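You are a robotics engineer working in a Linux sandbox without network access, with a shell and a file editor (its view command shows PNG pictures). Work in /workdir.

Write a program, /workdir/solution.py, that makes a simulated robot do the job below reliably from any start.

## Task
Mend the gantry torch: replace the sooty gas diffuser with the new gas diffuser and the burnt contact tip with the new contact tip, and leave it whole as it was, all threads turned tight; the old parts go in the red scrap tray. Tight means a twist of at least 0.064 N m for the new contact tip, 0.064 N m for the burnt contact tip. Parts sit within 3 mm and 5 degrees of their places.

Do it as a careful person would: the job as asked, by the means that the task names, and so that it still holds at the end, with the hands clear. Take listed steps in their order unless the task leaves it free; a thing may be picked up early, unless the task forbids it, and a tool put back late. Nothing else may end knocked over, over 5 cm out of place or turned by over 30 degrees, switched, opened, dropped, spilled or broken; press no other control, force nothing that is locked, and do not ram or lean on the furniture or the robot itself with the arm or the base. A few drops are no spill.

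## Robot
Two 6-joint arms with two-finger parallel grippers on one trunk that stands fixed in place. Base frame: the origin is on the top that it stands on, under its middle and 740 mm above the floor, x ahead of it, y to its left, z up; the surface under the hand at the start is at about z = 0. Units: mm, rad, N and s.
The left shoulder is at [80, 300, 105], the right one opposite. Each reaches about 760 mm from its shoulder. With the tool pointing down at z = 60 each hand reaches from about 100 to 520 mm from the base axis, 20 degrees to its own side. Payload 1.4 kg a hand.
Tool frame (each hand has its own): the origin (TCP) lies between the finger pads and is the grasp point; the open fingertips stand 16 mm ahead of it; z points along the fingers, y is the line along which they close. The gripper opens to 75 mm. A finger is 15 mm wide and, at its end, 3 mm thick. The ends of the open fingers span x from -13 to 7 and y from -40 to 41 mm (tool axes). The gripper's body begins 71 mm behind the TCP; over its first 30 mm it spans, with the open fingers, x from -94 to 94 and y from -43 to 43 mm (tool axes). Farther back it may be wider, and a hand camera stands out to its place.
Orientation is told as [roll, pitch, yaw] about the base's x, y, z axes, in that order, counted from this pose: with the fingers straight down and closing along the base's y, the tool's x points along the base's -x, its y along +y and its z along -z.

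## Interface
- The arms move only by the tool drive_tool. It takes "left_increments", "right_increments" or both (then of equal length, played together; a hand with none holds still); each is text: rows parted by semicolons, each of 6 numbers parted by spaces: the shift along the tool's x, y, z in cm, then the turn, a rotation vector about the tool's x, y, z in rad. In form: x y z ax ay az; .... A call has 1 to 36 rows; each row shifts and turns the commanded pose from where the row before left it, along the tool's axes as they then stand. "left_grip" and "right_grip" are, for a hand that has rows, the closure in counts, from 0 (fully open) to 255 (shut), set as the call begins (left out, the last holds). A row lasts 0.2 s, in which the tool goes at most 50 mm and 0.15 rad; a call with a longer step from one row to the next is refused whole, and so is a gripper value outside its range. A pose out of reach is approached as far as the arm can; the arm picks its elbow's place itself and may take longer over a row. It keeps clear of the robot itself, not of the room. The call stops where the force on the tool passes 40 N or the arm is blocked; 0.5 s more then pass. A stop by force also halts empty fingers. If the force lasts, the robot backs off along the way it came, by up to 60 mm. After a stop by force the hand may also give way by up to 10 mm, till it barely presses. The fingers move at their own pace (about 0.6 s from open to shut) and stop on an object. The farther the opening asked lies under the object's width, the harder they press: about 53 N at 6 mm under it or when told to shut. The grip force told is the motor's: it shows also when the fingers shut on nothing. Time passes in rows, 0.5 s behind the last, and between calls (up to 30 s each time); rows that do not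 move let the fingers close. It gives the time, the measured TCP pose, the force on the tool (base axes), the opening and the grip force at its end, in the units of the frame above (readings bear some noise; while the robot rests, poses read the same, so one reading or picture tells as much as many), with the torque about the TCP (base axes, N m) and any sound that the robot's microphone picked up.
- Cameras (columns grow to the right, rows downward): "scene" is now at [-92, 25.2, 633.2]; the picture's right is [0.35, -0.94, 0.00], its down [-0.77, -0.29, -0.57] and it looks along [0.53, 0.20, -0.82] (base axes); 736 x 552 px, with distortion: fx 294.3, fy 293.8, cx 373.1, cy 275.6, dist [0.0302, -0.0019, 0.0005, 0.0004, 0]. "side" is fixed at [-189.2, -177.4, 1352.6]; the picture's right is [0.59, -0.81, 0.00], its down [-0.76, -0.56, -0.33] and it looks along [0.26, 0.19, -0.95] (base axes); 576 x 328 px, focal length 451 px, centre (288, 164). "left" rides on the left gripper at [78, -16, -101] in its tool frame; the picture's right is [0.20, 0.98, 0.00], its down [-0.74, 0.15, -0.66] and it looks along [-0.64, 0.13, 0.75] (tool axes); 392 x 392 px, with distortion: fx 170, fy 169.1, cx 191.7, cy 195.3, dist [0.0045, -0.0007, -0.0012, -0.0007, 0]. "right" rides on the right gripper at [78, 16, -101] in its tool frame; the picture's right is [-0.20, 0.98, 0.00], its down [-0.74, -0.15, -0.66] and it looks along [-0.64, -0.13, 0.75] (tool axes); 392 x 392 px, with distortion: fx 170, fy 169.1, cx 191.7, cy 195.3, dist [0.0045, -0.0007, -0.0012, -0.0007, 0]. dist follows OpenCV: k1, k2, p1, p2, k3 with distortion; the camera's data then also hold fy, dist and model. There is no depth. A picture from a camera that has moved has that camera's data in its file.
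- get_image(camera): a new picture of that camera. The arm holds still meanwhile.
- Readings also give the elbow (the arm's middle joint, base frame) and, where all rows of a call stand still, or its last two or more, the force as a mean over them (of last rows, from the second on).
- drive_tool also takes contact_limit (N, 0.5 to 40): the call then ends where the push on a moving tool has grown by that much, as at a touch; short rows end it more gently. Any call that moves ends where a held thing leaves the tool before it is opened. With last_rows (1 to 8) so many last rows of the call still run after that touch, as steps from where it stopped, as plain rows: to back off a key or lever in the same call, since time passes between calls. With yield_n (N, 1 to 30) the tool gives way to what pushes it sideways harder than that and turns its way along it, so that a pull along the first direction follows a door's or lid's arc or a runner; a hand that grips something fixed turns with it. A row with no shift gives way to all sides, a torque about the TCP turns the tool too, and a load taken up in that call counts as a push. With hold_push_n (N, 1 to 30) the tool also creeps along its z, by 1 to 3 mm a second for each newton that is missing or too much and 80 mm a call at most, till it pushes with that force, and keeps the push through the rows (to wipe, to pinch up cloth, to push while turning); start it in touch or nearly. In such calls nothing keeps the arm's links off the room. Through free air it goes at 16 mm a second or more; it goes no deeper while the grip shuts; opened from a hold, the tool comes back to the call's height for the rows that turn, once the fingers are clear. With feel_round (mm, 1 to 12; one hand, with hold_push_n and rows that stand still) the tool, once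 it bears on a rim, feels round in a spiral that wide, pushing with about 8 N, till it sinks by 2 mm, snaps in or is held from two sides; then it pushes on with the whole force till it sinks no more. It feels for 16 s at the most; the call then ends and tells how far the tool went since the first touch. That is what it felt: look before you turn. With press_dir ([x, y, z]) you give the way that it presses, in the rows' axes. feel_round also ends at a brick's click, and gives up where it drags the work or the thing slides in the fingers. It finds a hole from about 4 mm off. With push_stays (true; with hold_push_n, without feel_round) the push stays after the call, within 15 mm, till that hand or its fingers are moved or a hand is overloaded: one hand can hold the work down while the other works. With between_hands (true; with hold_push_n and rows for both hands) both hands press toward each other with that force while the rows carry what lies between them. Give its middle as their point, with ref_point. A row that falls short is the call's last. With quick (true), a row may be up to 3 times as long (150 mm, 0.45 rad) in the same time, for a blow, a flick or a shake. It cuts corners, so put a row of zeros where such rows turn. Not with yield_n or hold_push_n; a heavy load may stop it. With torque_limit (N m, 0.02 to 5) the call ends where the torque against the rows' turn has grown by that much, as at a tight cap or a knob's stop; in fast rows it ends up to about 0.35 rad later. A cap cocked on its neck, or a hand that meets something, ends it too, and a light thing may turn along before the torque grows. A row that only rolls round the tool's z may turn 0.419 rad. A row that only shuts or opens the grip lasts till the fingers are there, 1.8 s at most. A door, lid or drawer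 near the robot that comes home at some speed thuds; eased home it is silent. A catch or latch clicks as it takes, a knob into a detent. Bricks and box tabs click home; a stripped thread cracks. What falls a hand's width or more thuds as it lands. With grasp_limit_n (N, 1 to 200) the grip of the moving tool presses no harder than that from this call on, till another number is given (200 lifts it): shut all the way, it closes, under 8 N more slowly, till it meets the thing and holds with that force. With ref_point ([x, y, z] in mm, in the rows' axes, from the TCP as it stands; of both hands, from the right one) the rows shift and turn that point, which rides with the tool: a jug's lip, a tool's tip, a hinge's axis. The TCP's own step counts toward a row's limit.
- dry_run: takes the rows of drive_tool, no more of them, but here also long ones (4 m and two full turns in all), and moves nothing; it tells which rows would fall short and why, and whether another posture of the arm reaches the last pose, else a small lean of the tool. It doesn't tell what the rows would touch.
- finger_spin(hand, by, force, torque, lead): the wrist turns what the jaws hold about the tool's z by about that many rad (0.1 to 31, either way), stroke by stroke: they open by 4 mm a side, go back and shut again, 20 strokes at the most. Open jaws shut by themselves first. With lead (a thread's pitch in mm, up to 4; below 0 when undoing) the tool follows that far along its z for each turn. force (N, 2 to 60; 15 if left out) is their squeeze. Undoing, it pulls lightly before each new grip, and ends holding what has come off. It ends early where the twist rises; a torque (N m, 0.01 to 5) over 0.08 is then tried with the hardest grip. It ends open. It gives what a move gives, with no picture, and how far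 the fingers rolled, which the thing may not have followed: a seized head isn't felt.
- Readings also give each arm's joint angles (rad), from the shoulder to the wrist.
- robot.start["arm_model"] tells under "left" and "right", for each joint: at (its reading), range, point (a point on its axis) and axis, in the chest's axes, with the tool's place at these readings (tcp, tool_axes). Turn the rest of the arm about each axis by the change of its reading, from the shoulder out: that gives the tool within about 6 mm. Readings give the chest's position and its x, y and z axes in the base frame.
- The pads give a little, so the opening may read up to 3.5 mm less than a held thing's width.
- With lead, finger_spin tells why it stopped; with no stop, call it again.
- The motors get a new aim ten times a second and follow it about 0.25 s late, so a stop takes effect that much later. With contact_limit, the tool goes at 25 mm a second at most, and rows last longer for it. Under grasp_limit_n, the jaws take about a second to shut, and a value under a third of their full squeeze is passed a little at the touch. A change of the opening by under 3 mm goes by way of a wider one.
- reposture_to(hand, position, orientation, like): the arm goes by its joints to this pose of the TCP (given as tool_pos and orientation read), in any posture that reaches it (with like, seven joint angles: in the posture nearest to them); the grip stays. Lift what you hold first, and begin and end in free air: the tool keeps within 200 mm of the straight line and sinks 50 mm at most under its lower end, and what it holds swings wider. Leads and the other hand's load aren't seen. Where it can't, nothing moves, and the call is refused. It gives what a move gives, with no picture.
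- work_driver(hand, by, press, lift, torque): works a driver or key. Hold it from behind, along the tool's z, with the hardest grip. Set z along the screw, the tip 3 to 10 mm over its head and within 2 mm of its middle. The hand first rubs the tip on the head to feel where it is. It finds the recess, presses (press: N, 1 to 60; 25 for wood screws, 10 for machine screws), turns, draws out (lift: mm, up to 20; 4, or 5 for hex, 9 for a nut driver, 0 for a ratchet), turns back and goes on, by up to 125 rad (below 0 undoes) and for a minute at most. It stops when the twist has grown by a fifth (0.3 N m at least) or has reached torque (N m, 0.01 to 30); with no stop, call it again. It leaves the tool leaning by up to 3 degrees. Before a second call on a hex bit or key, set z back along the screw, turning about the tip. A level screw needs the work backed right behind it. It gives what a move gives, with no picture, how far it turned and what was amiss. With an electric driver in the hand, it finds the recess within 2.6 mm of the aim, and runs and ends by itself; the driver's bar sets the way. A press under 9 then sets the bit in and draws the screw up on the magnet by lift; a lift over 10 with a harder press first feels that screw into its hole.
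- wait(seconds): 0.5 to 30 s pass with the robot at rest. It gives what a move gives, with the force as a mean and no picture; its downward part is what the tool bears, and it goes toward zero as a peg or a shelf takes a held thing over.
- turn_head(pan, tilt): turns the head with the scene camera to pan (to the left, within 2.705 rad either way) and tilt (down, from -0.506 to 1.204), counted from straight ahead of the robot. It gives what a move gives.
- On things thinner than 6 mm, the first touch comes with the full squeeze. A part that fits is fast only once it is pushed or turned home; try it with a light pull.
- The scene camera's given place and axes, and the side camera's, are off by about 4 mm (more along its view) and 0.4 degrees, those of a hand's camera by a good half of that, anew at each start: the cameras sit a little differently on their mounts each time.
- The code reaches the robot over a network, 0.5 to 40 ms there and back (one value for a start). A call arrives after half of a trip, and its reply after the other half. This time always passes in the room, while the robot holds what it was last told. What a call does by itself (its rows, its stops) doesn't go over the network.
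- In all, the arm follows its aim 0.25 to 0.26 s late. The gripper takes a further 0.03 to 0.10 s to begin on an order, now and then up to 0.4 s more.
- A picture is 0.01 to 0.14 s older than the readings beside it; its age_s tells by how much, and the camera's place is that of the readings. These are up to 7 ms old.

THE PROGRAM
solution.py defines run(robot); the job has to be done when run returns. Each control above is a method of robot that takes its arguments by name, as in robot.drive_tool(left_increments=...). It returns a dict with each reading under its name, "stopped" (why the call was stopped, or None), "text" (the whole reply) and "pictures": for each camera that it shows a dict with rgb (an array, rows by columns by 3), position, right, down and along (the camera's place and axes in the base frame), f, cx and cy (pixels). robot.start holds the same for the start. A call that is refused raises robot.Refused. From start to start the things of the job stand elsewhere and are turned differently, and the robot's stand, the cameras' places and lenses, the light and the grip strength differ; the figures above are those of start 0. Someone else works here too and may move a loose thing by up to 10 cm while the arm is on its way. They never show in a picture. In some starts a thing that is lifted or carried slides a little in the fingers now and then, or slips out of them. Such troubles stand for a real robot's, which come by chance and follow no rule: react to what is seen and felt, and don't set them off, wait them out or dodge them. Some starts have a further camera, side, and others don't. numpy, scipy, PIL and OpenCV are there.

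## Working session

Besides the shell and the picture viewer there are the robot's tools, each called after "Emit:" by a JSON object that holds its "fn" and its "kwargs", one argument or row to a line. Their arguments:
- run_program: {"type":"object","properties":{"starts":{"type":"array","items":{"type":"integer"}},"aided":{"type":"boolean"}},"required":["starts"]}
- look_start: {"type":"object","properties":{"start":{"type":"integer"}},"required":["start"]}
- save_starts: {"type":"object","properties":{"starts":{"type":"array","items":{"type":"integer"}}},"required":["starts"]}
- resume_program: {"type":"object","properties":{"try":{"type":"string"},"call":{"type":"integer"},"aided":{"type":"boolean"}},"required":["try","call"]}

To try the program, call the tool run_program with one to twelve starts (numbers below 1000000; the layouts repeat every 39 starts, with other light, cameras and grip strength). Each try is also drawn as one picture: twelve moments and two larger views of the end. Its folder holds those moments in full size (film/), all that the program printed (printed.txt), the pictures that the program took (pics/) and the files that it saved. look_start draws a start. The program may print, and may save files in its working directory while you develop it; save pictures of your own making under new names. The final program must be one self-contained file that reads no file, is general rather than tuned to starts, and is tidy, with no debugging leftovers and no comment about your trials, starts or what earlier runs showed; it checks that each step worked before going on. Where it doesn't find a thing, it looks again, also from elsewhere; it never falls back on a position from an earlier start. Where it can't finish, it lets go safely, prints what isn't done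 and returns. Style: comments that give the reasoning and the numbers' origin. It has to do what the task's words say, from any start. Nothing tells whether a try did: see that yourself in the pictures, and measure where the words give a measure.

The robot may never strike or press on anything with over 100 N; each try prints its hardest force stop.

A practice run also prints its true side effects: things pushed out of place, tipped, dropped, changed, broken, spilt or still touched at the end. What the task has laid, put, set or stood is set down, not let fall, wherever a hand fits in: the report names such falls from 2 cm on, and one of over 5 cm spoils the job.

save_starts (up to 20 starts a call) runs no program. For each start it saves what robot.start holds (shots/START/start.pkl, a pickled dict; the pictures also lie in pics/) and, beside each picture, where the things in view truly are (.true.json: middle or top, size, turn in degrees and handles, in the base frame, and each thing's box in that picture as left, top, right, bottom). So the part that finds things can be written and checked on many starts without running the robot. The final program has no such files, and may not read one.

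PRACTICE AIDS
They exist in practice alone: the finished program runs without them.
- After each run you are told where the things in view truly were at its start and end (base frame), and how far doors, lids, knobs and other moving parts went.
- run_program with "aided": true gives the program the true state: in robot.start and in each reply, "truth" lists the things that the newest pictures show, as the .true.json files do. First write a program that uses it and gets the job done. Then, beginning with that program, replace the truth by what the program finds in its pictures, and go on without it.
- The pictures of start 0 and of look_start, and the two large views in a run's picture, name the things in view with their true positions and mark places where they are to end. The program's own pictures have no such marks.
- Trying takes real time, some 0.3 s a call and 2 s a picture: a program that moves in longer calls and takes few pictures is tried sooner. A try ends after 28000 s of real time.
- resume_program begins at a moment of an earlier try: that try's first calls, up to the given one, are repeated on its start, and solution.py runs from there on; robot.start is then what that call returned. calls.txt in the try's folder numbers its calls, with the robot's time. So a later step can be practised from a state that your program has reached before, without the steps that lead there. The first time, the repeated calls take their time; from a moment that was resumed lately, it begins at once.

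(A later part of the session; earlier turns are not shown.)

Emit:
{"fn": "run_program", "kwargs": {
  "starts": [43,44,45,46,47,48,49,50,51,52,53,54],
  "aided": true
}}

```text
start 43: the program ran to its end; ended at 1611 s after 730 calls; force stops 0; side effects: none; picture: runs/038_start43/film.png
truly, at the start (base frame, mm): new gas diffuser middle [200.0, -356.0, 10.0], turned -46.0 degrees; new contact tip middle [169.0, -131.0, 6.0], turned -56.0 degrees; long copper nozzle middle [280.0, -140.0, 103.0], turned -90.0 degrees; burnt contact tip middle [280.0, -140.0, 117.0], turned -90.0 degrees; scrap top [270.0, 160.0, 4.0], turned -90.0 degrees; red scrap tray middle [270.0, 160.0, 16.0], turned -90.0 degrees; leaflet middle [464.0, -97.0, 133.0], turned -94.0 degrees
truly, at the end (base frame, mm): new gas diffuser middle [280.0, -140.0, 89.0], turned 78.0 degrees; new contact tip middle [280.0, -140.0, 117.0], turned -166.0 degrees; long copper nozzle middle [280.0, -140.0, 103.0], turned -90.0 degrees; sooty gas diffuser middle [273.0, 160.0, 14.0], turned -60.0 degrees; burnt contact tip middle [274.0, 128.0, 27.0], turned -120.0 degrees; scrap top [270.0, 160.0, 4.0], turned -90.0 degrees; red scrap tray middle [270.0, 160.0, 16.0], turned -90.0 degrees; leaflet middle [464.0, -97.0, 133.0], turned -94.0 degrees
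let go of new gas diffuser r [ -19.8 -132.8  122.6] h-7 l0.24 o0.0
Trouble in the step 'fit the new gas diffuser': the held thing left the tool
Trouble in the step 'fit the new gas diffuser': no good grip on the new gas diffuser is found
Trouble in the step 'screw the new contact tip in tight': the right hand does not get to its place
Trouble in the step 'screw the new contact tip in tight': the right hand does not get to its place
Trouble in the step 'screw the new contact tip in tight': the right arm stopped: stopped in row 5 (right hand): the arm was blocked (forearm on something outside); the commanded pose is now the measured one
Trouble in the step 'screw the new contact tip in tight': the right arm stopped: stopped in row 4 (right hand): the arm was blocked (forearm on something outside); the commanded pose is now the measured one
Trouble in the step 'screw the new contact tip in tight': the right hand does not get to its place
The torch is mended.
calls 730 pics 83 time 1609.5 cpu 150

start 44: the program ran to its end; ended at 1314 s after 414 calls; force stops 0; side effects: tn tip old was dropped, not set down; picture: runs/038_start44/film.png
truly, at the start (base frame, mm): new gas diffuser middle [109.0, -81.0, 10.0], turned 78.0 degrees; new contact tip middle [139.0, -212.0, 23.0], turned 144.0 degrees; long copper nozzle middle [180.0, -140.0, 103.0], turned -90.0 degrees; burnt contact tip middle [180.0, -140.0, 117.0], turned -90.0 degrees; scrap top [170.0, 160.0, 4.0], turned -90.0 degrees; leaflet middle [417.0, -142.0, 133.0], turned -88.0 degrees; red scrap tray middle [170.0, 160.0, 16.0], turned -90.0 degrees
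truly, at the end (base frame, mm): new gas diffuser middle [109.0, -81.0, 10.0], turned 78.0 degrees; new contact tip middle [139.0, -212.0, 23.0], turned 144.0 degrees; long copper nozzle middle [348.0, 150.0, 38.0], turned -91.0 degrees; sooty gas diffuser middle [180.0, -140.0, 89.0], turned -91.0 degrees; burnt contact tip middle [205.0, -109.0, 24.0], turned -83.0 degrees; scrap top [170.0, 160.0, 4.0], turned -90.0 degrees; red scrap tray middle [170.0, 160.0, 16.0], turned -90.0 degrees; leaflet middle [417.0, -142.0, 133.0], turned -88.0 degrees
let go of burnt contact tip r [ 11.5  24.9 174.8] h100 l0.27 o0.0
Trouble in the step 'put the burnt contact tip in the scrap tray': the held thing left the tool
Trouble in the step 'put the burnt contact tip in the scrap tray': no good grip on the burnt contact tip is found
Trouble in the step 'put the burnt contact tip in the scrap tray': no good grip on the burnt contact tip is found
Trouble in the step 'put the burnt contact tip in the scrap tray': no good grip on the burnt contact tip is found
Trouble in the step 'put the burnt contact tip in the scrap tray': no good grip on the burnt contact tip is found
Trouble in the step 'put the burnt contact tip in the scrap tray': no good grip on the burnt contact tip is found
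Not done: put the burnt contact tip in the scrap tray; put the sooty gas diffuser in the scrap tray; fit the new gas diffuser; screw the new contact tip in tight; put the nozzle back on; check the scrap and take the hands clear
calls 414 pics 78 time 1314.0 cpu 397

start 45: the program ran to its end; ended at 1143 s after 516 calls; force stops 0; side effects: none; picture: runs/038_start45/film.png
truly, at the start (base frame, mm): new gas diffuser middle [153.0, -72.0, 10.0], turned -24.0 degrees; new contact tip middle [283.0, -249.0, 23.0], turned -56.0 degrees; long copper nozzle middle [280.0, -140.0, 103.0], turned -90.0 degrees; scrap top [270.0, 160.0, 4.0], turned -90.0 degrees; red scrap tray middle [270.0, 160.0, 16.0], turned -90.0 degrees; leaflet middle [512.0, 4.0, 133.0], turned -105.0 degrees
truly, at the end (base frame, mm): new gas diffuser middle [280.0, -140.0, 89.0], turned -54.0 degrees; long copper nozzle middle [281.0, -139.0, 104.0], turned -88.0 degrees; sooty gas diffuser middle [271.0, 132.0, 14.0], turned -59.0 degrees; burnt contact tip middle [271.0, 164.0, 10.0], turned -53.0 degrees; scrap top [270.0, 160.0, 4.0], turned -90.0 degrees; red scrap tray middle [270.0, 160.0, 16.0], turned -90.0 degrees
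let go of burnt contact tip r [ 29.4 119.8 161.5] h75 l0.25 o0.0
Trouble in the step 'put the burnt contact tip in the scrap tray': the held thing left the tool
Trouble in the step 'check the scrap and take the hands clear': the burnt contact tip is no longer there
The torch is mended.
calls 516 pics 62 time 1143.0 cpu 96

start 46: the program ran to its end; ended at 1098 s after 492 calls; force stops 0; side effects: none; picture: runs/038_start46/film.png
truly, at the start (base frame, mm): new gas diffuser middle [307.0, -144.0, 10.0], turned 17.0 degrees; new contact tip middle [205.0, -191.0, 23.0], turned -125.0 degrees; long copper nozzle middle [280.0, -40.0, 103.0], turned -90.0 degrees; burnt contact tip middle [280.0, -40.0, 117.0], turned -90.0 degrees; scrap top [270.0, 260.0, 4.0], turned -90.0 degrees; red scrap tray middle [270.0, 260.0, 16.0], turned -90.0 degrees; leaflet middle [515.0, -33.0, 133.0], turned -89.0 degrees
truly, at the end (base frame, mm): new gas diffuser middle [280.0, -40.0, 89.0], turned 30.0 degrees; new contact tip middle [280.0, -40.0, 117.0], turned -76.0 degrees; long copper nozzle middle [281.0, -39.0, 103.0], turned -90.0 degrees; sooty gas diffuser middle [271.0, 292.0, 14.0], turned -167.0 degrees; burnt contact tip middle [272.0, 231.0, 27.0], turned 12.0 degrees; scrap top [273.0, 259.0, 4.0], turned -90.0 degrees; red scrap tray middle [273.0, 259.0, 16.0], turned -90.0 degrees
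let go of sooty gas diffuser l [ 47.9 183.5 147.2] h-60 l0.26 o1.2
Trouble in the step 'put the sooty gas diffuser in the scrap tray': the held thing left the tool
The torch is mended.
calls 492 pics 50 time 1097.0 cpu 79

start 47: the program ran to its end; ended at 1144 s after 504 calls; force stops 0; side effects: none; picture: runs/038_start47/film.png
truly, at the start (base frame, mm): new gas diffuser middle [223.0, -197.0, 10.0], turned 116.0 degrees; new contact tip middle [354.0, -201.0, 6.0], turned 83.0 degrees; long copper nozzle middle [280.0, 10.0, 103.0], turned -90.0 degrees; burnt contact tip middle [280.0, 10.0, 117.0], turned -90.0 degrees; scrap top [270.0, 310.0, 4.0], turned -90.0 degrees; red scrap tray middle [270.0, 310.0, 16.0], turned -90.0 degrees; leaflet middle [497.0, 66.0, 133.0], turned -78.0 degrees
truly, at the end (base frame, mm): new gas diffuser middle [280.0, 10.0, 89.0], turned 160.0 degrees; new contact tip middle [280.0, 10.0, 117.0], turned 135.0 degrees; long copper nozzle middle [280.0, 10.0, 103.0], turned -90.0 degrees; sooty gas diffuser middle [271.0, 282.0, 14.0], turned -28.0 degrees; burnt contact tip middle [270.0, 340.0, 27.0], turned 30.0 degrees; scrap top [272.0, 310.0, 4.0], turned -90.0 degrees; red scrap tray middle [272.0, 310.0, 16.0], turned -90.0 degrees
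let go of new contact tip r [  23.2 -133.7  213.8] h53 l0.64 o0.0
Trouble in the step 'screw the new contact tip in tight': the held thing left the tool
The torch is mended.
calls 504 pics 53 time 1142.4 cpu 87

start 48: the program ran to its end; ended at 1100 s after 491 calls; force stops 0; side effects: none; picture: runs/038_start48/film.png
truly, at the start (base frame, mm): new gas diffuser middle [112.0, -119.0, 10.0], turned -53.0 degrees; new contact tip middle [290.0, -189.0, 23.0], turned -83.0 degrees; long copper nozzle middle [280.0, -40.0, 103.0], turned -90.0 degrees; scrap top [270.0, 260.0, 4.0], turned -90.0 degrees; red scrap tray middle [270.0, 260.0, 16.0], turned -90.0 degrees; leaflet middle [512.0, 71.0, 133.0], turned -75.0 degrees
truly, at the end (base frame, mm): new gas diffuser middle [280.0, -40.0, 89.0], turned -16.0 degrees; new contact tip middle [280.0, -40.0, 117.0], turned -82.0 degrees; long copper nozzle middle [280.0, -40.0, 103.0], turned -89.0 degrees; sooty gas diffuser middle [272.0, 291.0, 14.0], turned -33.0 degrees; burnt contact tip middle [271.0, 231.0, 27.0], turned 14.0 degrees; scrap top [273.0, 259.0, 4.0], turned -90.0 degrees; red scrap tray middle [273.0, 259.0, 16.0], turned -90.0 degrees
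let go of nozzle r [-112.2   64.3  150.2] h60 l0.25 o0.0
Trouble in the step 'put the nozzle back on': the held thing left the tool
The torch is mended.
calls 491 pics 50 time 1098.5 cpu 80

start 49: the program ran to its end; ended at 1148 s after 447 calls; force stops 0; side effects: none; picture: runs/038_start49/film.png
truly, at the start (base frame, mm): new gas diffuser middle [346.0, 76.0, 10.0], turned 73.0 degrees; new contact tip middle [256.0, -132.0, 23.0], turned 15.0 degrees; long copper nozzle middle [280.0, -40.0, 103.0], turned -90.0 degrees; scrap top [270.0, 260.0, 4.0], turned -90.0 degrees; red scrap tray middle [270.0, 260.0, 16.0], turned -90.0 degrees; leaflet middle [520.0, 88.0, 133.0], turned -93.0 degrees
truly, at the end (base frame, mm): new gas diffuser middle [346.0, 76.0, 10.0], turned 73.0 degrees; new contact tip middle [256.0, -132.0, 23.0], turned 15.0 degrees; long copper nozzle middle [155.0, 20.0, 38.0], turned -91.0 degrees; sooty gas diffuser middle [405.0, -46.0, 10.0], turned -75.0 degrees; burnt contact tip middle [260.0, 229.0, 27.0], turned -1.0 degrees; scrap top [270.0, 260.0, 4.0], turned -90.0 degrees; red scrap tray middle [270.0, 260.0, 16.0], turned -90.0 degrees
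let go of sooty gas diffuser l [ 17.7  40.  151.9] h-33 l0.29 o0.0
Trouble in the step 'put the sooty gas diffuser in the scrap tray': the held thing left the tool
Trouble in the step 'put the sooty gas diffuser in the scrap tray': no good grip on the sooty gas diffuser is found
Trouble in the step 'put the sooty gas diffuser in the scrap tray': no good grip on the sooty gas diffuser is found
Trouble in the step 'put the sooty gas diffuser in the scrap tray': no good grip on the sooty gas diffuser is found
Trouble in the step 'put the sooty gas diffuser in the scrap tray': the sooty gas diffuser is no longer there
Trouble in the step 'put the sooty gas diffuser in the scrap tray': no good grip on the sooty gas diffuser is found
Not done: put the sooty gas diffuser in the scrap tray; fit the new gas diffuser; screw the new contact tip in tight; put the nozzle back on; check the scrap and take the hands clear
calls 447 pics 54 time 1148.1 cpu 241

start 50: the program ran to its end; ended at 938 s after 443 calls; force stops 0; side effects: none; picture: runs/038_start50/film.png
truly, at the start (base frame, mm): new gas diffuser middle [147.0, 128.0, 10.0], turned 130.0 degrees; new contact tip middle [188.0, 23.0, 31.0], turned 29.0 degrees; long copper nozzle middle [230.0, 60.0, 103.0], turned -90.0 degrees; scrap top [220.0, 360.0, 4.0], turned -90.0 degrees; red scrap tray middle [220.0, 360.0, 16.0], turned -90.0 degrees; leaflet middle [433.0, 59.0, 133.0], turned -79.0 degrees
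truly, at the end (base frame, mm): new gas diffuser middle [147.0, 128.0, 10.0], turned 130.0 degrees; new contact tip middle [188.0, 23.0, 31.0], turned 29.0 degrees; long copper nozzle middle [323.0, -59.0, 14.0], turned 125.0 degrees; sooty gas diffuser middle [230.0, 60.0, 89.0], turned -89.0 degrees; burnt contact tip middle [230.0, 60.0, 117.0], turned -90.0 degrees; scrap top [220.0, 360.0, 4.0], turned -90.0 degrees; red scrap tray middle [220.0, 360.0, 16.0], turned -90.0 degrees; leaflet middle [435.0, 60.0, 133.0], turned -79.0 degrees
let go of nozzle r [  39.2 -121.6  216.5] h59 l0.39 o0.0
Trouble in the step 'take the nozzle off': the held thing left the tool
Trouble in the step 'take the nozzle off': the nozzle is not to be found
Trouble in the step 'take the nozzle off': the nozzle is not to be found
Trouble in the step 'take the nozzle off': the nozzle is not to be found
Trouble in the step 'take the nozzle off': the nozzle is not to be found
Trouble in the step 'take the nozzle off': the nozzle is not to be found
Not done: take the nozzle off; put the burnt contact tip in the scrap tray; put the sooty gas diffuser in the scrap tray; fit the new gas diffuser; screw the new contact tip in tight; put the nozzle back on; check the scrap and take the hands clear
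calls 443 pics 94 time 938.3 cpu 117

start 51: the program ran to its end; ended at 2155 s after 993 calls; force stops 0; side effects: none; picture: runs/038_start51/film.png
truly, at the start (base frame, mm): new gas diffuser middle [91.0, -148.0, 10.0], turned 175.0 degrees; new contact tip middle [176.0, -408.0, 23.0], turned 4.0 degrees; long copper nozzle middle [230.0, -140.0, 103.0], turned -90.0 degrees; burnt contact tip middle [230.0, -140.0, 117.0], turned -90.0 degrees; scrap top [220.0, 160.0, 4.0], turned -90.0 degrees; leaflet middle [459.0, -160.0, 133.0], turned -85.0 degrees; red scrap tray middle [220.0, 160.0, 16.0], turned -90.0 degrees
truly, at the end (base frame, mm): new gas diffuser middle [230.0, -140.0, 89.0], turned 89.0 degrees; new contact tip middle [230.0, -140.0, 117.0], turned 154.0 degrees; long copper nozzle middle [159.0, -39.0, 14.0], turned 121.0 degrees; sooty gas diffuser middle [221.0, 191.0, 14.0], turned -89.0 degrees; burnt contact tip middle [227.0, 131.0, 27.0], turned -105.0 degrees; scrap top [220.0, 160.0, 4.0], turned -90.0 degrees; red scrap tray middle [220.0, 160.0, 16.0], turned -90.0 degrees; leaflet middle [459.0, -160.0, 133.0], turned -85.0 degrees
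Trouble in the step 'take the nozzle off': the right arm stopped: stopped in row 11 (right hand): the held thing left the tool; the commanded pose is now the measured one
Trouble in the step 'screw the new contact tip in tight': the new contact tip is no longer there
let go of nozzle r [-71.  128.7 217.7] h90 l0.38 o0.2
Trouble in the step 'put the nozzle back on': the held thing left the tool
Trouble in the step 'put the nozzle back on': the nozzle is not to be found
Trouble in the step 'put the nozzle back on': the nozzle is not to be found
Trouble in the step 'put the nozzle back on': the nozzle is not to be found
Trouble in the step 'put the nozzle back on': the nozzle is not to be found
Trouble in the step 'put the nozzle back on': the nozzle is not to be found
Not done: put the nozzle back on; check the scrap and take the hands clear
calls 993 pics 156 time 2155.4 cpu 170

start 52: the program ran to its end; ended at 1047 s after 473 calls; force stops 0; side effects: none; picture: runs/038_start52/film.png
truly, at the start (base frame, mm): new gas diffuser middle [184.0, 42.0, 10.0], turned 38.0 degrees; new contact tip middle [304.0, -172.0, 23.0], turned -103.0 degrees; long copper nozzle middle [280.0, -40.0, 103.0], turned -90.0 degrees; scrap top [270.0, 260.0, 4.0], turned -90.0 degrees; leaflet middle [479.0, -78.0, 133.0], turned -86.0 degrees; red scrap tray middle [270.0, 260.0, 16.0], turned -90.0 degrees
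truly, at the end (base frame, mm): new gas diffuser middle [280.0, -40.0, 89.0], turned 54.0 degrees; new contact tip middle [280.0, -40.0, 117.0], turned -72.0 degrees; long copper nozzle middle [281.0, -41.0, 104.0], turned -92.0 degrees; sooty gas diffuser middle [271.0, 230.0, 14.0], turned -61.0 degrees; burnt contact tip middle [266.0, 289.0, 27.0], turned 34.0 degrees; scrap top [270.0, 260.0, 4.0], turned -90.0 degrees; red scrap tray middle [270.0, 260.0, 16.0], turned -90.0 degrees; leaflet middle [479.0, -78.0, 133.0], turned -86.0 degrees
let go of nozzle r [-42.3 -16.  219.9] h45 l0.39 o0.1
Trouble in the step 'take the nozzle off': the held thing left the tool
The torch is mended.
calls 473 pics 46 time 1045.6 cpu 74

start 53: the program ran to its end; ended at 1045 s after 469 calls; force stops 0; side effects: none; picture: runs/038_start53/film.png
truly, at the start (base frame, mm): new gas diffuser middle [251.0, -267.0, 10.0], turned -85.0 degrees; new contact tip middle [126.0, -146.0, 23.0], turned 2.0 degrees; long copper nozzle middle [280.0, -40.0, 103.0], turned -90.0 degrees; scrap top [270.0, 260.0, 4.0], turned -90.0 degrees; red scrap tray middle [270.0, 260.0, 16.0], turned -90.0 degrees; leaflet middle [494.0, -65.0, 133.0], turned -105.0 degrees
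truly, at the end (base frame, mm): new gas diffuser middle [280.0, -40.0, 89.0], turned 90.0 degrees; new contact tip middle [280.0, -40.0, 117.0], turned 46.0 degrees; long copper nozzle middle [280.0, -40.0, 103.0], turned -90.0 degrees; sooty gas diffuser middle [271.0, 292.0, 14.0], turned -90.0 degrees; burnt contact tip middle [271.0, 233.0, 27.0], turned 13.0 degrees; scrap top [270.0, 260.0, 4.0], turned -90.0 degrees; red scrap tray middle [270.0, 260.0, 16.0], turned -90.0 degrees
let go of new gas diffuser r [ -28.8 -214.6  101.7] h-10 l0.27 o0.0
Trouble in the step 'fit the new gas diffuser': the held thing left the tool
The torch is mended.
calls 469 pics 50 time 1044.2 cpu 78

start 54: the program ran to its end; ended at 1065 s after 476 calls; force stops 0; side effects: none; picture: runs/038_start54/film.png
truly, at the start (base frame, mm): new gas diffuser middle [158.0, -36.0, 10.0], turned 58.0 degrees; new contact tip middle [379.0, -206.0, 23.0], turned -18.0 degrees; long copper nozzle middle [280.0, -40.0, 103.0], turned -90.0 degrees; scrap top [270.0, 260.0, 4.0], turned -90.0 degrees; red scrap tray middle [270.0, 260.0, 16.0], turned -90.0 degrees; leaflet middle [514.0, 21.0, 133.0], turned -94.0 degrees
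truly, at the end (base frame, mm): new gas diffuser middle [280.0, -40.0, 89.0], turned 68.0 degrees; new contact tip middle [280.0, -40.0, 117.0], turned -17.0 degrees; long copper nozzle middle [281.0, -39.0, 103.0], turned -90.0 degrees; sooty gas diffuser middle [275.0, 291.0, 14.0], turned -89.0 degrees; burnt contact tip middle [273.0, 232.0, 27.0], turned 3.0 degrees; scrap top [273.0, 259.0, 4.0], turned -90.0 degrees; red scrap tray middle [273.0, 259.0, 16.0], turned -90.0 degrees
let go of new contact tip r [  86.7 -138.8  106.5] h-46 l0.25 o0.0
Trouble in the step 'screw the new contact tip in tight': the held thing left the tool
The torch is mended.
calls 476 pics 52 time 1064.2 cpu 82
```

```bash
cd /workdir/dev; sed -n '/DROPPED/,$p' ../runs/038_start50/log.txt | grep -v "sees \(scrap\|tip rack\|new\|burnt\)" | cut -c1-120 | head -24; echo; sed -n '/DROPPED/,$p' ../runs/038_start51/log.txt | grep -v "sees \(scrap\|tip rack\|new\|burnt\|sooty\)" | cut -c1-120 | head -16
```

```text
  48  120 DROPPED r [  39.2 -121.6  216.5] h59 l0.39 o0.0
  49  121 TROUBLE the held thing left the tool
  49  121 recover ========
  53  130 take_nozzle_off ========
  53  130 search nozzle
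  54  130 sees nozzle NO (true [  93. -119.   14.])
  54  130 survey #9
  57  141 sight_torch #10 True l [-35.5  58.7 174.1] h-60 l0.31 o75.1 sd0.2
  57  141 sees nozzle NO (true [  93. -119.   14.])
  60  147 sight_torch #11 True l [-25.4  -0.8 174.8] h0 l0.32 o75.1 sd0.3
  60  147 sees nozzle NO (true [  93. -119.   14.])
  65  162 sight_torch #12 True r [-36.3 -56.2 175.3] h60 l0.33 o0.0 sd0.4
  65  162 sees nozzle NO (true [  93. -119.   14.])
  68  168 sight_torch #13 True r [ 18.5 -68.6 176.6] h104 l0.32 o0.0 sd0.4
  68  168 sees nozzle NO (true [  93. -119.   14.])
  73  181 sight_torch #14 True r [   5.2 -249.8  178.4] h29 l0.34 o0.0 sd0.7
  73  181 sees nozzle NO (true [  93. -119.   14.])
  78  194 sight_torch #15 True r [ -99.2 -203.9  175.9] h60 l0.33 o0.0 sd0.6
  78  194 sees nozzle NO (true [  93. -119.   14.])
  83  207 sight_torch #16 False r [ 149.9 -233.5  176.6] h14 l0.33 o0.0 sd1.5
  83  207 sees nozzle NO (true [  93. -119.   14.])
  88  218 sight_torch #17 True l [  7.3 118.1 175.2] h-29 l0.31 o75.1 sd0.2
  88  218 sees nozzle NO (true [  93. -119.   14.])
  93  232 sight_torch #18 True l [-115.6  108.2  175.7] h-60 l0.32 o75.1 sd0.3

 593 1351 DROPPED r [-71.  128.7 217.7] h90 l0.38 o0.2
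 594 1352 TROUBLE the held thing left the tool
 594 1352 recover ========
 598 1363 fit_nozzle ========
 598 1363 search nozzle
 599 1363 sees nozzle NO (true [-71. 101.  14.])
 599 1363 survey #71
 602 1371 sight_torch #72 True r [-51.1 -50.1 176.7] h43 l0.33 o0.2 sd0.2
 602 1371 sees nozzle NO (true [-71. 101.  14.])
 605 1377 sight_torch #73 True r [ -1.7  11.4 176.3] h105 l0.33 o0.2 sd0.2
 605 1377 sees nozzle NO (true [-71. 101.  14.])
 610 1391 sight_torch #74 True l [-18.4  65.5 172.3] h-75 l0.32 o32.9 sd0.3
 610 1391 sees nozzle NO (true [-71. 101.  14.])
 613 1397 sight_torch #75 True l [-62.6  17.3 138.7] h-14 l0.44 o32.9 sd0.2
 613 1397 sees nozzle NO (true [-71. 101.  14.])
 619 1412 sight_torch #76 True r [ 12.4 -45.3 176. ] h29 l0.32 o0.2 sd0.2
```

```bash
cd /workdir; ls; ls dev; wc -l dev/k_*.py; cat solution.py | head -20; ls runs | tail -15
```

```text
dev
mont.py
pics
runs
shots
solution.py
start0
tab.py
L6.pkl
L6b.pkl
L7.pkl
__pycache__
ba0.py
ba1.py
ba2.py
ba2g.py
ba3.py
base.py
build.py
cam.py
count
crop.py
e.py
ed.py
fing.py
fit0.py
head.txt
k_arm.py
k_cell.py
k_find.py
k_geom.py
k_job.py
k_room.py
k_steps.py
k_test.py
k_vis.py
kin0.py
lg
play.py
plot.py
probe_drop.py
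probe_hide.py
probe_pull.py
sheet.py
show.py
sm.py
sol_wrap.py
solution_v1.py
solution_v2.py
t1.py
t10.py
t11.py
t12.py
t13.py
t14.py
t15.py
t16.py
t17.py
t2.py
t3.py
t4.py
t5.py
t6.py
t7.py
t8.py
t9.py
v.py
vis.py
wrap.py
x1.py
   255 dev/k_arm.py
   301 dev/k_cell.py
   318 dev/k_find.py
   155 dev/k_geom.py
   286 dev/k_job.py
   169 dev/k_room.py
   371 dev/k_steps.py
    43 dev/k_test.py
   292 dev/k_vis.py
  2190 total
import sys
sys.path.insert(0,'/workdir/dev')
from probe_drop import run
037_start41
037_start42
037_start62
038_start43
038_start44
038_start45
038_start46
038_start47
038_start48
038_start49
038_start50
038_start51
038_start52
038_start53
038_start54
```

```bash
cd /workdir/dev; cat head.txt; cat k_geom.py k_vis.py
```

```text
"""Mends the gantry torch: nozzle off, burnt tip and sooty diffuser into the scrap tray,
new diffuser on, new tip screwed in tight, nozzle pressed back on.

The arms' readings are off by degrees, while the parts fit within a millimetre or two. So the
hand cameras measure each arm's errors against the torch's blue plate, all through the job,
and all moves are planned in joint angles, where the joints' friction can be allowed for.
Every step checks its result, and after trouble takes up from what is then seen.
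"""

import copy
from collections import namedtuple
from itertools import product

import cv2
import numpy as np
from scipy.linalg import block_diag
from scipy.ndimage import map_coordinates
from scipy.spatial.transform import Rotation

# ---------------------------------------------------------------------------
# Geometry. Poses are 4x4 matrices, lengths mm, angles rad.
# ---------------------------------------------------------------------------

AHEAD, LEFTWARD, UP = np.eye(3)
FLAT = np.array([1.0, 1.0, 0.0])


def norm(v):
    return np.linalg.norm(v, axis=-1)


def unit(v):
    return v / (norm(v)[..., None] + 1e-12)


def dot(a, b):
    return np.sum(a * b, axis=-1)


def turn(vector):
    """The rotation matrix of a rotation vector."""
    return cv2.Rodrigues(np.asarray(vector, float))[0]


def turn_of(matrix):
    return Rotation.from_matrix(matrix).as_rotvec()


def pose(place=(0, 0, 0), rotation=np.eye(3)):
    result = np.eye(4)
    result[:3, :3], result[:3, 3] = rotation, place
    return result


def inverse(frame):
    return pose(-frame[:3, 3] @ frame[:3, :3], frame[:3, :3].T)


def carry(frame, points):
    """Points given in a frame, as seen from outside it."""
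    return np.asarray(points, float) @ frame[:3, :3].T + frame[:3, 3]


def nudge(step):
    """The pose of a step of six numbers: a shift and a rotation vector."""
    return pose(step[:3], turn(step[3:]))


def step_of(frame):
    return np.r_[frame[:3, 3], turn_of(frame[:3, :3])]


def raised(frame, height):
    return pose(UP * height) @ frame


def spun(frame, centre, angle):
    """A frame turned about the vertical through a point."""
    return pose(centre) @ pose(rotation=turn(UP * angle)) @ pose(-np.asarray(centre)) @ frame


def along(place, axis):
    """The pose of a round part from its foot and its axis."""
    swing = np.cross(UP, axis)
    swing = unit(swing) if norm(swing) > 1e-6 else AHEAD
    return pose(place, turn(swing * np.arccos(np.clip(axis[2], -1, 1))))


def blend(start, end, share):
    step = step_of(inverse(start) @ end)
    return start @ nudge(step * share)


def wrapped(angle, period=2 * np.pi):
    return (angle + period / 2) % period - period / 2


FINGERS_DOWN = np.diag([-1.0, 1.0, -1.0])


def hand_at(place, heading, lean):
    """A tool pose with level jaws whose fingers lean from straight down toward a heading."""
    return pose(place, turn(UP * heading) @ turn(-LEFTWARD * lean) @ FINGERS_DOWN)


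def heading_of(hand):
    return np.arctan2(-hand[0, 1], hand[1, 1])


# ---------------------------------------------------------------------------
# The arms' kinematics; lengths from the robot's arm_model. Joints: base yaw,
# shoulder, elbow, wrist pitch, wrist side swing, roll.
# ---------------------------------------------------------------------------

SIDE = {"left": 1, "right": -1}
UPPER_ARM, FOREARM, FOREARM_BEND = 264.0, np.hypot(245, 60), np.arctan2(60, 245)
WRIST_LINK = 74.0
WRIST_TO_TCP = np.array([-44, 0, -166.3])
LINKS = [(0, 0, 0), (20, 0, 0), (0, 0, UPPER_ARM), (245, 0, 60), (0, 0, -WRIST_LINK), (0, 0, 0)]
JOINT_AXES = [UP, LEFTWARD, LEFTWARD, LEFTWARD, AHEAD, UP]
JOINT_ZERO = np.array([0, 0, np.pi / 2, np.pi / 2, 0, 0])


def forward(angles):
    """Tool pose, and a point and the axis of each joint, from the arm's shoulder."""
    place, rotation, points, axes = np.zeros(3), np.eye(3), [], []
    for link, axis, angle in zip(LINKS, JOINT_AXES, angles - JOINT_ZERO):
        place = place + rotation @ link
        points.append(place)
        axes.append(rotation @ axis)
        rotation = rotation @ turn(axis * angle)
    tool = pose(place + rotation @ WRIST_TO_TCP, rotation @ FINGERS_DOWN)
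    return tool, np.array(points), np.array(axes)


def backward(tool):
    """The elbow-up joint angles of a tool pose; None where it is too far."""
    flange = tool[:3, :3] @ FINGERS_DOWN
    wrist = tool[:3, 3] - flange @ WRIST_TO_TCP
    yaw = np.arctan2(wrist[1], wrist[0])
    local = turn(-UP * yaw) @ flange
    pitch = np.arctan2(local[0, 2], local[2, 2])
    out = np.hypot(wrist[0], wrist[1]) - LINKS[1][0] + WRIST_LINK * np.sin(pitch)
    high = wrist[2] + WRIST_LINK * np.cos(pitch)
    cosine = (out**2 + high**2 - UPPER_ARM**2 - FOREARM**2) / (2 * UPPER_ARM * FOREARM)
    if abs(cosine) > 1:
        return None
    bend = np.arccos(cosine)
    shoulder = np.arctan2(out, high) - np.arctan2(FOREARM * np.sin(bend), UPPER_ARM + FOREARM * cosine)
    elbow = bend + FOREARM_BEND
    return np.array([yaw, shoulder, elbow, pitch + np.pi - shoulder - elbow,
                     -np.arcsin(local[1, 2]), np.arctan2(local[1, 0], local[1, 1])])


def weight_torques(angles):
    """Roughly what the arm's weight puts on each joint (N m). Only its course matters:
    how far it bends each joint is measured."""
    tool, points, axes = forward(angles)
    centres = [(points[1] + points[2]) / 2, (points[2] + points[3]) / 2,
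               (points[3] + points[4]) / 2, points[4], points[4] + 70 * tool[:3, 2]]
    masses = np.array([1.5, 1.0, 0.45, 0.4, 0.7])
    borne = masses * (np.arange(6)[:, None] <= np.arange(1, 6))
    moments = borne @ centres - borne.sum(1)[:, None] * points
    return dot(np.cross(moments, -9.81e-3 * UP), axes)
from k_geom import *

# ---------------------------------------------------------------------------
# Pictures, and fitting a known outline to their edges
# ---------------------------------------------------------------------------


def given_pose(picture):
    """The camera's pose as the robot tells it; its rounded axes are made square again."""
    u, _, v = np.linalg.svd(np.array([picture["right"], picture["down"], picture["along"]], float).T)
    return pose(picture["position"], u @ v)


class View:
    """A picture with its lens and the best known pose of its camera."""

    def __init__(self, picture, frame):
        self.rgb = picture["rgb"].astype(np.float32)
        self.focal = np.array([picture["f"], picture.get("fy", picture["f"])], float)
        self.centre = np.array([picture["cx"], picture["cy"]]) - 0.5  # to pixel middles
        self.dist = np.array(picture.get("dist", np.zeros(5)), float)
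        self.frame = frame

    @property
    def eye(self):
        return self.frame[:3, 3]

    def project(self, points, thing=np.eye(4)):
        """Pixels of points that are given in the frame `thing`."""
        local = carry(inverse(self.frame) @ thing, points)
        depth = np.maximum(local[..., 2], 1.0)
        x, y = np.clip(local[..., 0] / depth, -3, 3), np.clip(local[..., 1] / depth, -3, 3)
        k1, k2, p1, p2, k3 = self.dist
        r2 = x * x + y * y
        gain = 1 + k1 * r2 + k2 * r2**2 + k3 * r2**3
        return self.centre + self.focal * np.stack(
            [x * gain + 2 * p1 * x * y + p2 * (r2 + 2 * x * x),
             y * gain + p1 * (r2 + 2 * y * y) + 2 * p2 * x * y], -1)

    def ray(self, pixels):
        pixels = np.asarray(pixels, float)
        lens = np.array([[self.focal[0], 0, self.centre[0]], [0, self.focal[1], self.centre[1]], [0, 0, 1]])
        flat = cv2.undistortPoints(pixels.reshape(-1, 1, 2), lens, self.dist).reshape(pixels.shape)
        return np.concatenate([flat, np.ones(pixels.shape[:-1] + (1,))], -1) @ self.frame[:3, :3].T

    def on_level(self, pixels, height):
        ray = self.ray(pixels)
        return self.eye + ray * ((height - self.eye[2]) / ray[..., 2])[..., None]

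    def inside(self, pixels, border=3):
        return ((pixels > border) & (pixels < np.array(self.rgb.shape[1::-1]) - 1 - border)).all(-1)

    def colour(self, pixels):
        where = [pixels[..., 1], pixels[..., 0]]
        return np.stack([map_coordinates(self.rgb[..., i], where, order=1, mode="nearest")
                         for i in range(3)], -1)

    def edges(self, outline, thing, reach, weights=None):
        """Searches across an outline, `reach` pixels each way, for the colour step.

        An outline is points, its tangents there and the outward directions. With weights,
        only a rise of that colour mix toward the outside counts. Gives the edges' pixels,
        their normals, their strength and the colours within and without.
        """
        points, tangents, outward = outline
        pixels = self.project(points, thing)
        normals = unit((self.project(points + 0.1 * tangents, thing) - pixels)[:, ::-1] * [1, -1])
        normals *= np.sign(dot(normals, self.project(points + 0.1 * outward, thing) - pixels))[:, None]
        offsets = np.arange(-reach - 1, reach + 1.01, 0.25)
        colours = self.colour(pixels[:, None] + offsets[:, None] * normals[:, None])
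        steps, offsets = colours[:, 8:] - colours[:, :-8], offsets[4:-4]
        steps = norm(steps) if weights is None else steps @ weights
        best = np.argmax(steps * np.exp(-0.5 * (offsets / reach) ** 2), 1)
        strength = steps[np.arange(len(points)), best]
        crest = np.maximum(steps - strength[:, None] / 2, 0) * (abs(offsets - offsets[best, None]) < 1.6)
        shift = crest @ offsets / (crest.sum(1) + 1e-9)
        found = pixels + shift[:, None] * normals
        strength = strength * (self.inside(found) & (abs(shift) < reach - 0.3))
        return found, normals, strength, self.colour(found - 2 * normals), self.colour(found + 2 * normals)


EDGE_NOISE = 0.4  # px; thrice an edge's own scatter, since neighbouring edges err alike


def match(view, find_edges, thing, doubt, reaches, step=np.zeros(6), blur=1e-3):
    """Fits the pose of a thing to the picture's edges, searching ever closer.

    `doubt` is the covariance of a step in the thing's own frame. find_edges(thing, reach)
    gives model points, their edge pixels and normals. All edges may lie some `blur` pixels
    too far out or in, lest a small thing's seeming size be taken for its distance. Returns
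    the step, its covariance and the number of edges that agree with the result.
    """
    prior, state = np.linalg.inv(block_diag(doubt, blur**2)), np.r_[step, 0]
    for reach in reaches:
        points, found, normals = find_edges(thing @ nudge(state[:6]), reach)
        scale = max(EDGE_NOISE, (reach - 2) / 3)
        for _ in range(4):
            frame = thing @ nudge(state[:6])
            pixels = view.project(points, frame)
            misses = dot(pixels - found, normals) + state[6]
            slopes = np.stack([dot(view.project(points + 0.01 * axis, frame) - pixels, normals) / 0.01
                               for axis in np.eye(3)], -1)
            slopes = np.c_[slopes @ turn(state[3:6]).T, np.cross(points, slopes), np.ones(len(points))]
            weighted = slopes.T / (1 + (misses / scale) ** 2) ** 1.5 / scale**2
            information = weighted @ slopes + prior
            state = state - np.linalg.solve(information, weighted @ misses + prior @ state)
    return state[:6], np.linalg.inv(information)[:6, :6], int(np.sum(abs(misses) < 0.7))


def joined(parts):
    return [np.concatenate(column) for column in zip(*parts)]


def chosen(columns, which):
    return [column[which] for column in columns]


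def segment(start, end, count, outward):
    start, end = np.asarray(start, float), np.asarray(end, float)
    points = start + (np.arange(count)[:, None] + 0.5) / count * (end - start)
    return points, np.tile(unit(end - start), (count, 1)), np.tile(outward, (count, 1))


def circle(centre, radius, count=12):
    angles = np.arange(count) * 2 * np.pi / count
    outward = np.c_[np.cos(angles), np.sin(angles), np.zeros(count)]
    return np.asarray(centre) + radius * outward, np.cross(UP, outward), outward


def silhouette(profile, eye, spacing=1.5):
    """The outline of a solid turned about z, from its (height, radius) profile."""
    profile = np.array([(profile[0][0], 0), *profile, (profile[-1][0], 0)], float)
    runs = np.diff(profile, axis=0)
    faces = unit(np.c_[-runs[:, 1], runs[:, 0]])
    bearing, parts = np.arctan2(eye[1], eye[0]), []
    for (z, r), (dz, dr), (nz, nr) in zip(profile, runs, faces):
        cosine = (nr * r + nz * (z - eye[2])) / (nr * np.hypot(*eye[:2]) + 1e-9)
        if dz > 0.4 and abs(cosine) < 1:
            for angle in bearing + np.arccos(cosine), bearing - np.arccos(cosine):
                out = np.array([np.cos(angle), np.sin(angle), 0])
                parts.append(segment(z * UP + r * out, (z + dz) * UP + (r + dr) * out,
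                                     int(np.ceil(dz / spacing)), nr * out + nz * UP))
    for k in range(1, len(profile) - 1):
        if runs[k - 1, 0] * runs[k, 1] < runs[k - 1, 1] * runs[k, 0]:  # a convex rim
            z, r = profile[k]
            points, tangents, out = circle(z * UP, r, max(12, int(2 * np.pi * r / spacing)))
            below, above = [nr * out + nz * UP for nz, nr in faces[k - 1:k + 1]]
            grazed = dot(below, eye - points) * dot(above, eye - points) < 0
            parts.append(chosen((points, tangents, below + above), grazed))
    points, tangents, outward = joined(parts)
    sight = unit(eye - points)
    return points, tangents, unit(outward - sight * dot(outward, sight)[:, None])


def in_turned(profile, points, margin=0.0):
    heights, radii = np.array(profile, float).T
    radius = np.interp(points[..., 2], heights, radii + margin, left=-1, right=-1)
    return np.hypot(points[..., 0], points[..., 1]) < radius


def hidden(points, eye, solid, start=3.0):
    """Whether the lines of sight to points pass through a solid."""
    lengths = norm(eye - points)[:, None]
    runs = np.minimum(np.arange(start, 220, 1.5), np.maximum(lengths - 30, start))
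    return solid(points[:, None] + runs[..., None] * unit(eye - points)[:, None]).any(1)


# ---------------------------------------------------------------------------
# The fingers, as the hand cameras show them (tool frame)
# ---------------------------------------------------------------------------

FULL_OPENING = 75.0
# Corners of a finger's outline: x, distance out from the pad's face, z.
FINGER_OUTLINE = np.array([(-37.3, 0.3, -26), (-21.3, 0.3, -3), (-5.5, 0, 14.8), (5, 0.2, 15.3),
                           (6.1, 2.4, 14.9), (6.1, 4.3, 5), (5.8, 6.2, -5), (6.6, 7.8, -15), (6, 12.9, -25)])
RED_RISE = np.array([1.0, 0, 0])


def in_hand(points, opening, margin=1.5):
    """Whether points lie in the fingers or the gripper's body."""
    x, y, z = np.moveaxis(points, -1, 0)
    out = abs(y) - opening / 2
    back = np.interp(z, [-55, -15, 15], [38, 8, 2.5])
    finger = ((z < 15.3 + margin) & (x < 6.5 + margin) & (x > -6 - 0.85 * (15 - z) - margin)
              & (out > -margin) & (out < back + margin))
    return finger | (z < -50) & (x < 0) & (abs(y) < 75)


def finger_edges(view, tool, reach):
    eye, parts = carry(inverse(tool), view.eye), []
    for side in 1, -1:
        corners = (FINGER_OUTLINE + LEFTWARD * FULL_OPENING / 2) * [1, side, 1]
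        for start, end, count in zip(corners, corners[1:], (8, 8, 4, 2, 5, 5, 5, 5)):
            parts.append(segment(start, end, count, side * unit(np.cross(end - start, start - eye))))
    outline = joined(parts)
    found, normals, strength, _, _ = view.edges(outline, tool, reach, RED_RISE)
    return chosen((outline[0], found, normals), strength > 25)


# ---------------------------------------------------------------------------
# The torch. The world frame has its origin on the table under the torch's
# upright axis; its x and y run along the edges of the blue plate. Sizes are
# measured in the hand cameras' pictures.
# ---------------------------------------------------------------------------

PLATE_CORNERS = np.array([(45, -40), (45, 170), (-45, 170), (-45, -40)], float)
PLATE_TOP = 8.0
WASHERS = ([(x, y, 9.95, 5.57) for x in (36, -36) for y in (-31, 161)]
           + [(x, 102.2, 44.1, 6.1) for x in (16, -16)])


def is_blue(colours):
    return colours[..., 2] > 1.25 * colours[..., 0] + 6


def in_torch(points, top):
    """Whether points lie in the upright stack, the level neck or its clamp."""
    x, y, z = np.moveaxis(points, -1, 0)
    return ((np.hypot(x, y) < 15) & (z > 14) & (z < top)
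            | (np.hypot(x, z - 27) < np.where(y > 122, 17, 13)) & (y > 0) & (y < 165)
            | (abs(x) < 25) & (y > 79) & (y < 125) & (z < 42.5))


def plate_outline(eye):
    parts = []
    for start, end in zip(PLATE_CORNERS, np.roll(PLATE_CORNERS, -1, 0)):
        outward = np.cross(np.r_[unit(end - start), 0], UP)
        # On the near side the blue ends low on the flank, on the far side at the top edge.
        height = 2.0 if (eye[:2] - start) @ outward[:2] > 0 else PLATE_TOP
        inset = 0.01 * (end - start)
        parts.append(segment([*start + inset, height], [*end - inset, height],
                             int(norm(end - start) / 4), outward))
    for *centre, radius in WASHERS:
        points, tangents, outward = circle(centre, radius)
        parts.append((points, tangents, -outward))
    return joined(parts)


def plate_edges(view, torch, reach, solid):
    eye = carry(inverse(torch), view.eye)
    outline = plate_outline(eye)
    found, normals, strength, within, without = view.edges(outline, torch, reach, RED_RISE)
    good = (is_blue(within) & (strength > 20) & (without[:, 0] > 0.8 * without[:, 2])
            & ~hidden(outline[0], eye, solid))
    return chosen((outline[0], found, normals), good)


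def turned_edges(view, thing, reach, profile, solid, top=np.inf):
    """Edges along the silhouette of a round part up to `top`, but for what `solid` (world frame) hides."""
    eye = carry(inverse(thing), view.eye)
    outline = silhouette(profile, eye)
    beside = outline[0] + 0.7 * outline[2]
    seen = ((outline[0][:, 2] < top) & ~hidden(beside, eye, lambda p: in_turned(profile, p), 0)
            & ~hidden(carry(thing, beside), view.eye, solid, 0))
    if not seen.any():
        return np.zeros((0, 3)), np.zeros((0, 2)), np.zeros((0, 2))
    outline = chosen(outline, seen)
    found, normals, strength, _, _ = view.edges(outline, thing, reach)
    return chosen((outline[0], found, normals), strength > 18)


def blue_patch(view):
    """The pixels of the largest blue patch that could be the plate, or None.

    The leaflet's drawings of it are smaller, the bench's blue frame is off the table."""
    blue = (view.rgb[..., 2] > 1.4 * view.rgb[..., 0] + 10) & (view.rgb[..., 2] > 45)
    blue = cv2.morphologyEx(blue.astype(np.uint8), cv2.MORPH_OPEN, np.ones((2, 2)))
    count, labels, stats, middles = cv2.connectedComponentsWithStats(blue)
    for label in 1 + np.argsort(-stats[1:, cv2.CC_STAT_AREA])[:8]:
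        place = view.on_level(middles[label], PLATE_TOP)
        if stats[label, cv2.CC_STAT_AREA] > 600 and view.ray(middles[label])[2] < 0 and norm(place - 65 * LEFTWARD) < 200:
            return np.argwhere(labels == label)[:, ::-1].astype(np.int32)
    return None


def rough_torch(view, doubt):
    """Where the torch seems to stand in a view that may be ten degrees off: the plate's
    border is drawn to the convex hull of the blue patch."""
    patch = blue_patch(view)
    if patch is None:
        return None
    hull = copy.copy(view)
    hull.rgb = cv2.fillConvexPoly(np.full_like(view.rgb, 255), cv2.convexHull(patch), (0, 0, 0))
    border = chosen(plate_outline(view.eye), slice(-12 * len(WASHERS)))
    swing = np.cross(unit(np.array([0, 55, PLATE_TOP]) - view.eye), unit(view.ray(patch.mean(0))))
    start = step_of(pose(view.eye) @ pose(rotation=turn(swing)) @ pose(-view.eye))

    def edges(torch, reach):
        found, normals, strength, _, _ = hull.edges(border, torch, reach, RED_RISE)
        return chosen((border[0], found, normals), strength > 50)

    return match(view, edges, np.eye(4), doubt, (40, 25, 15, 8), start)[0]
```

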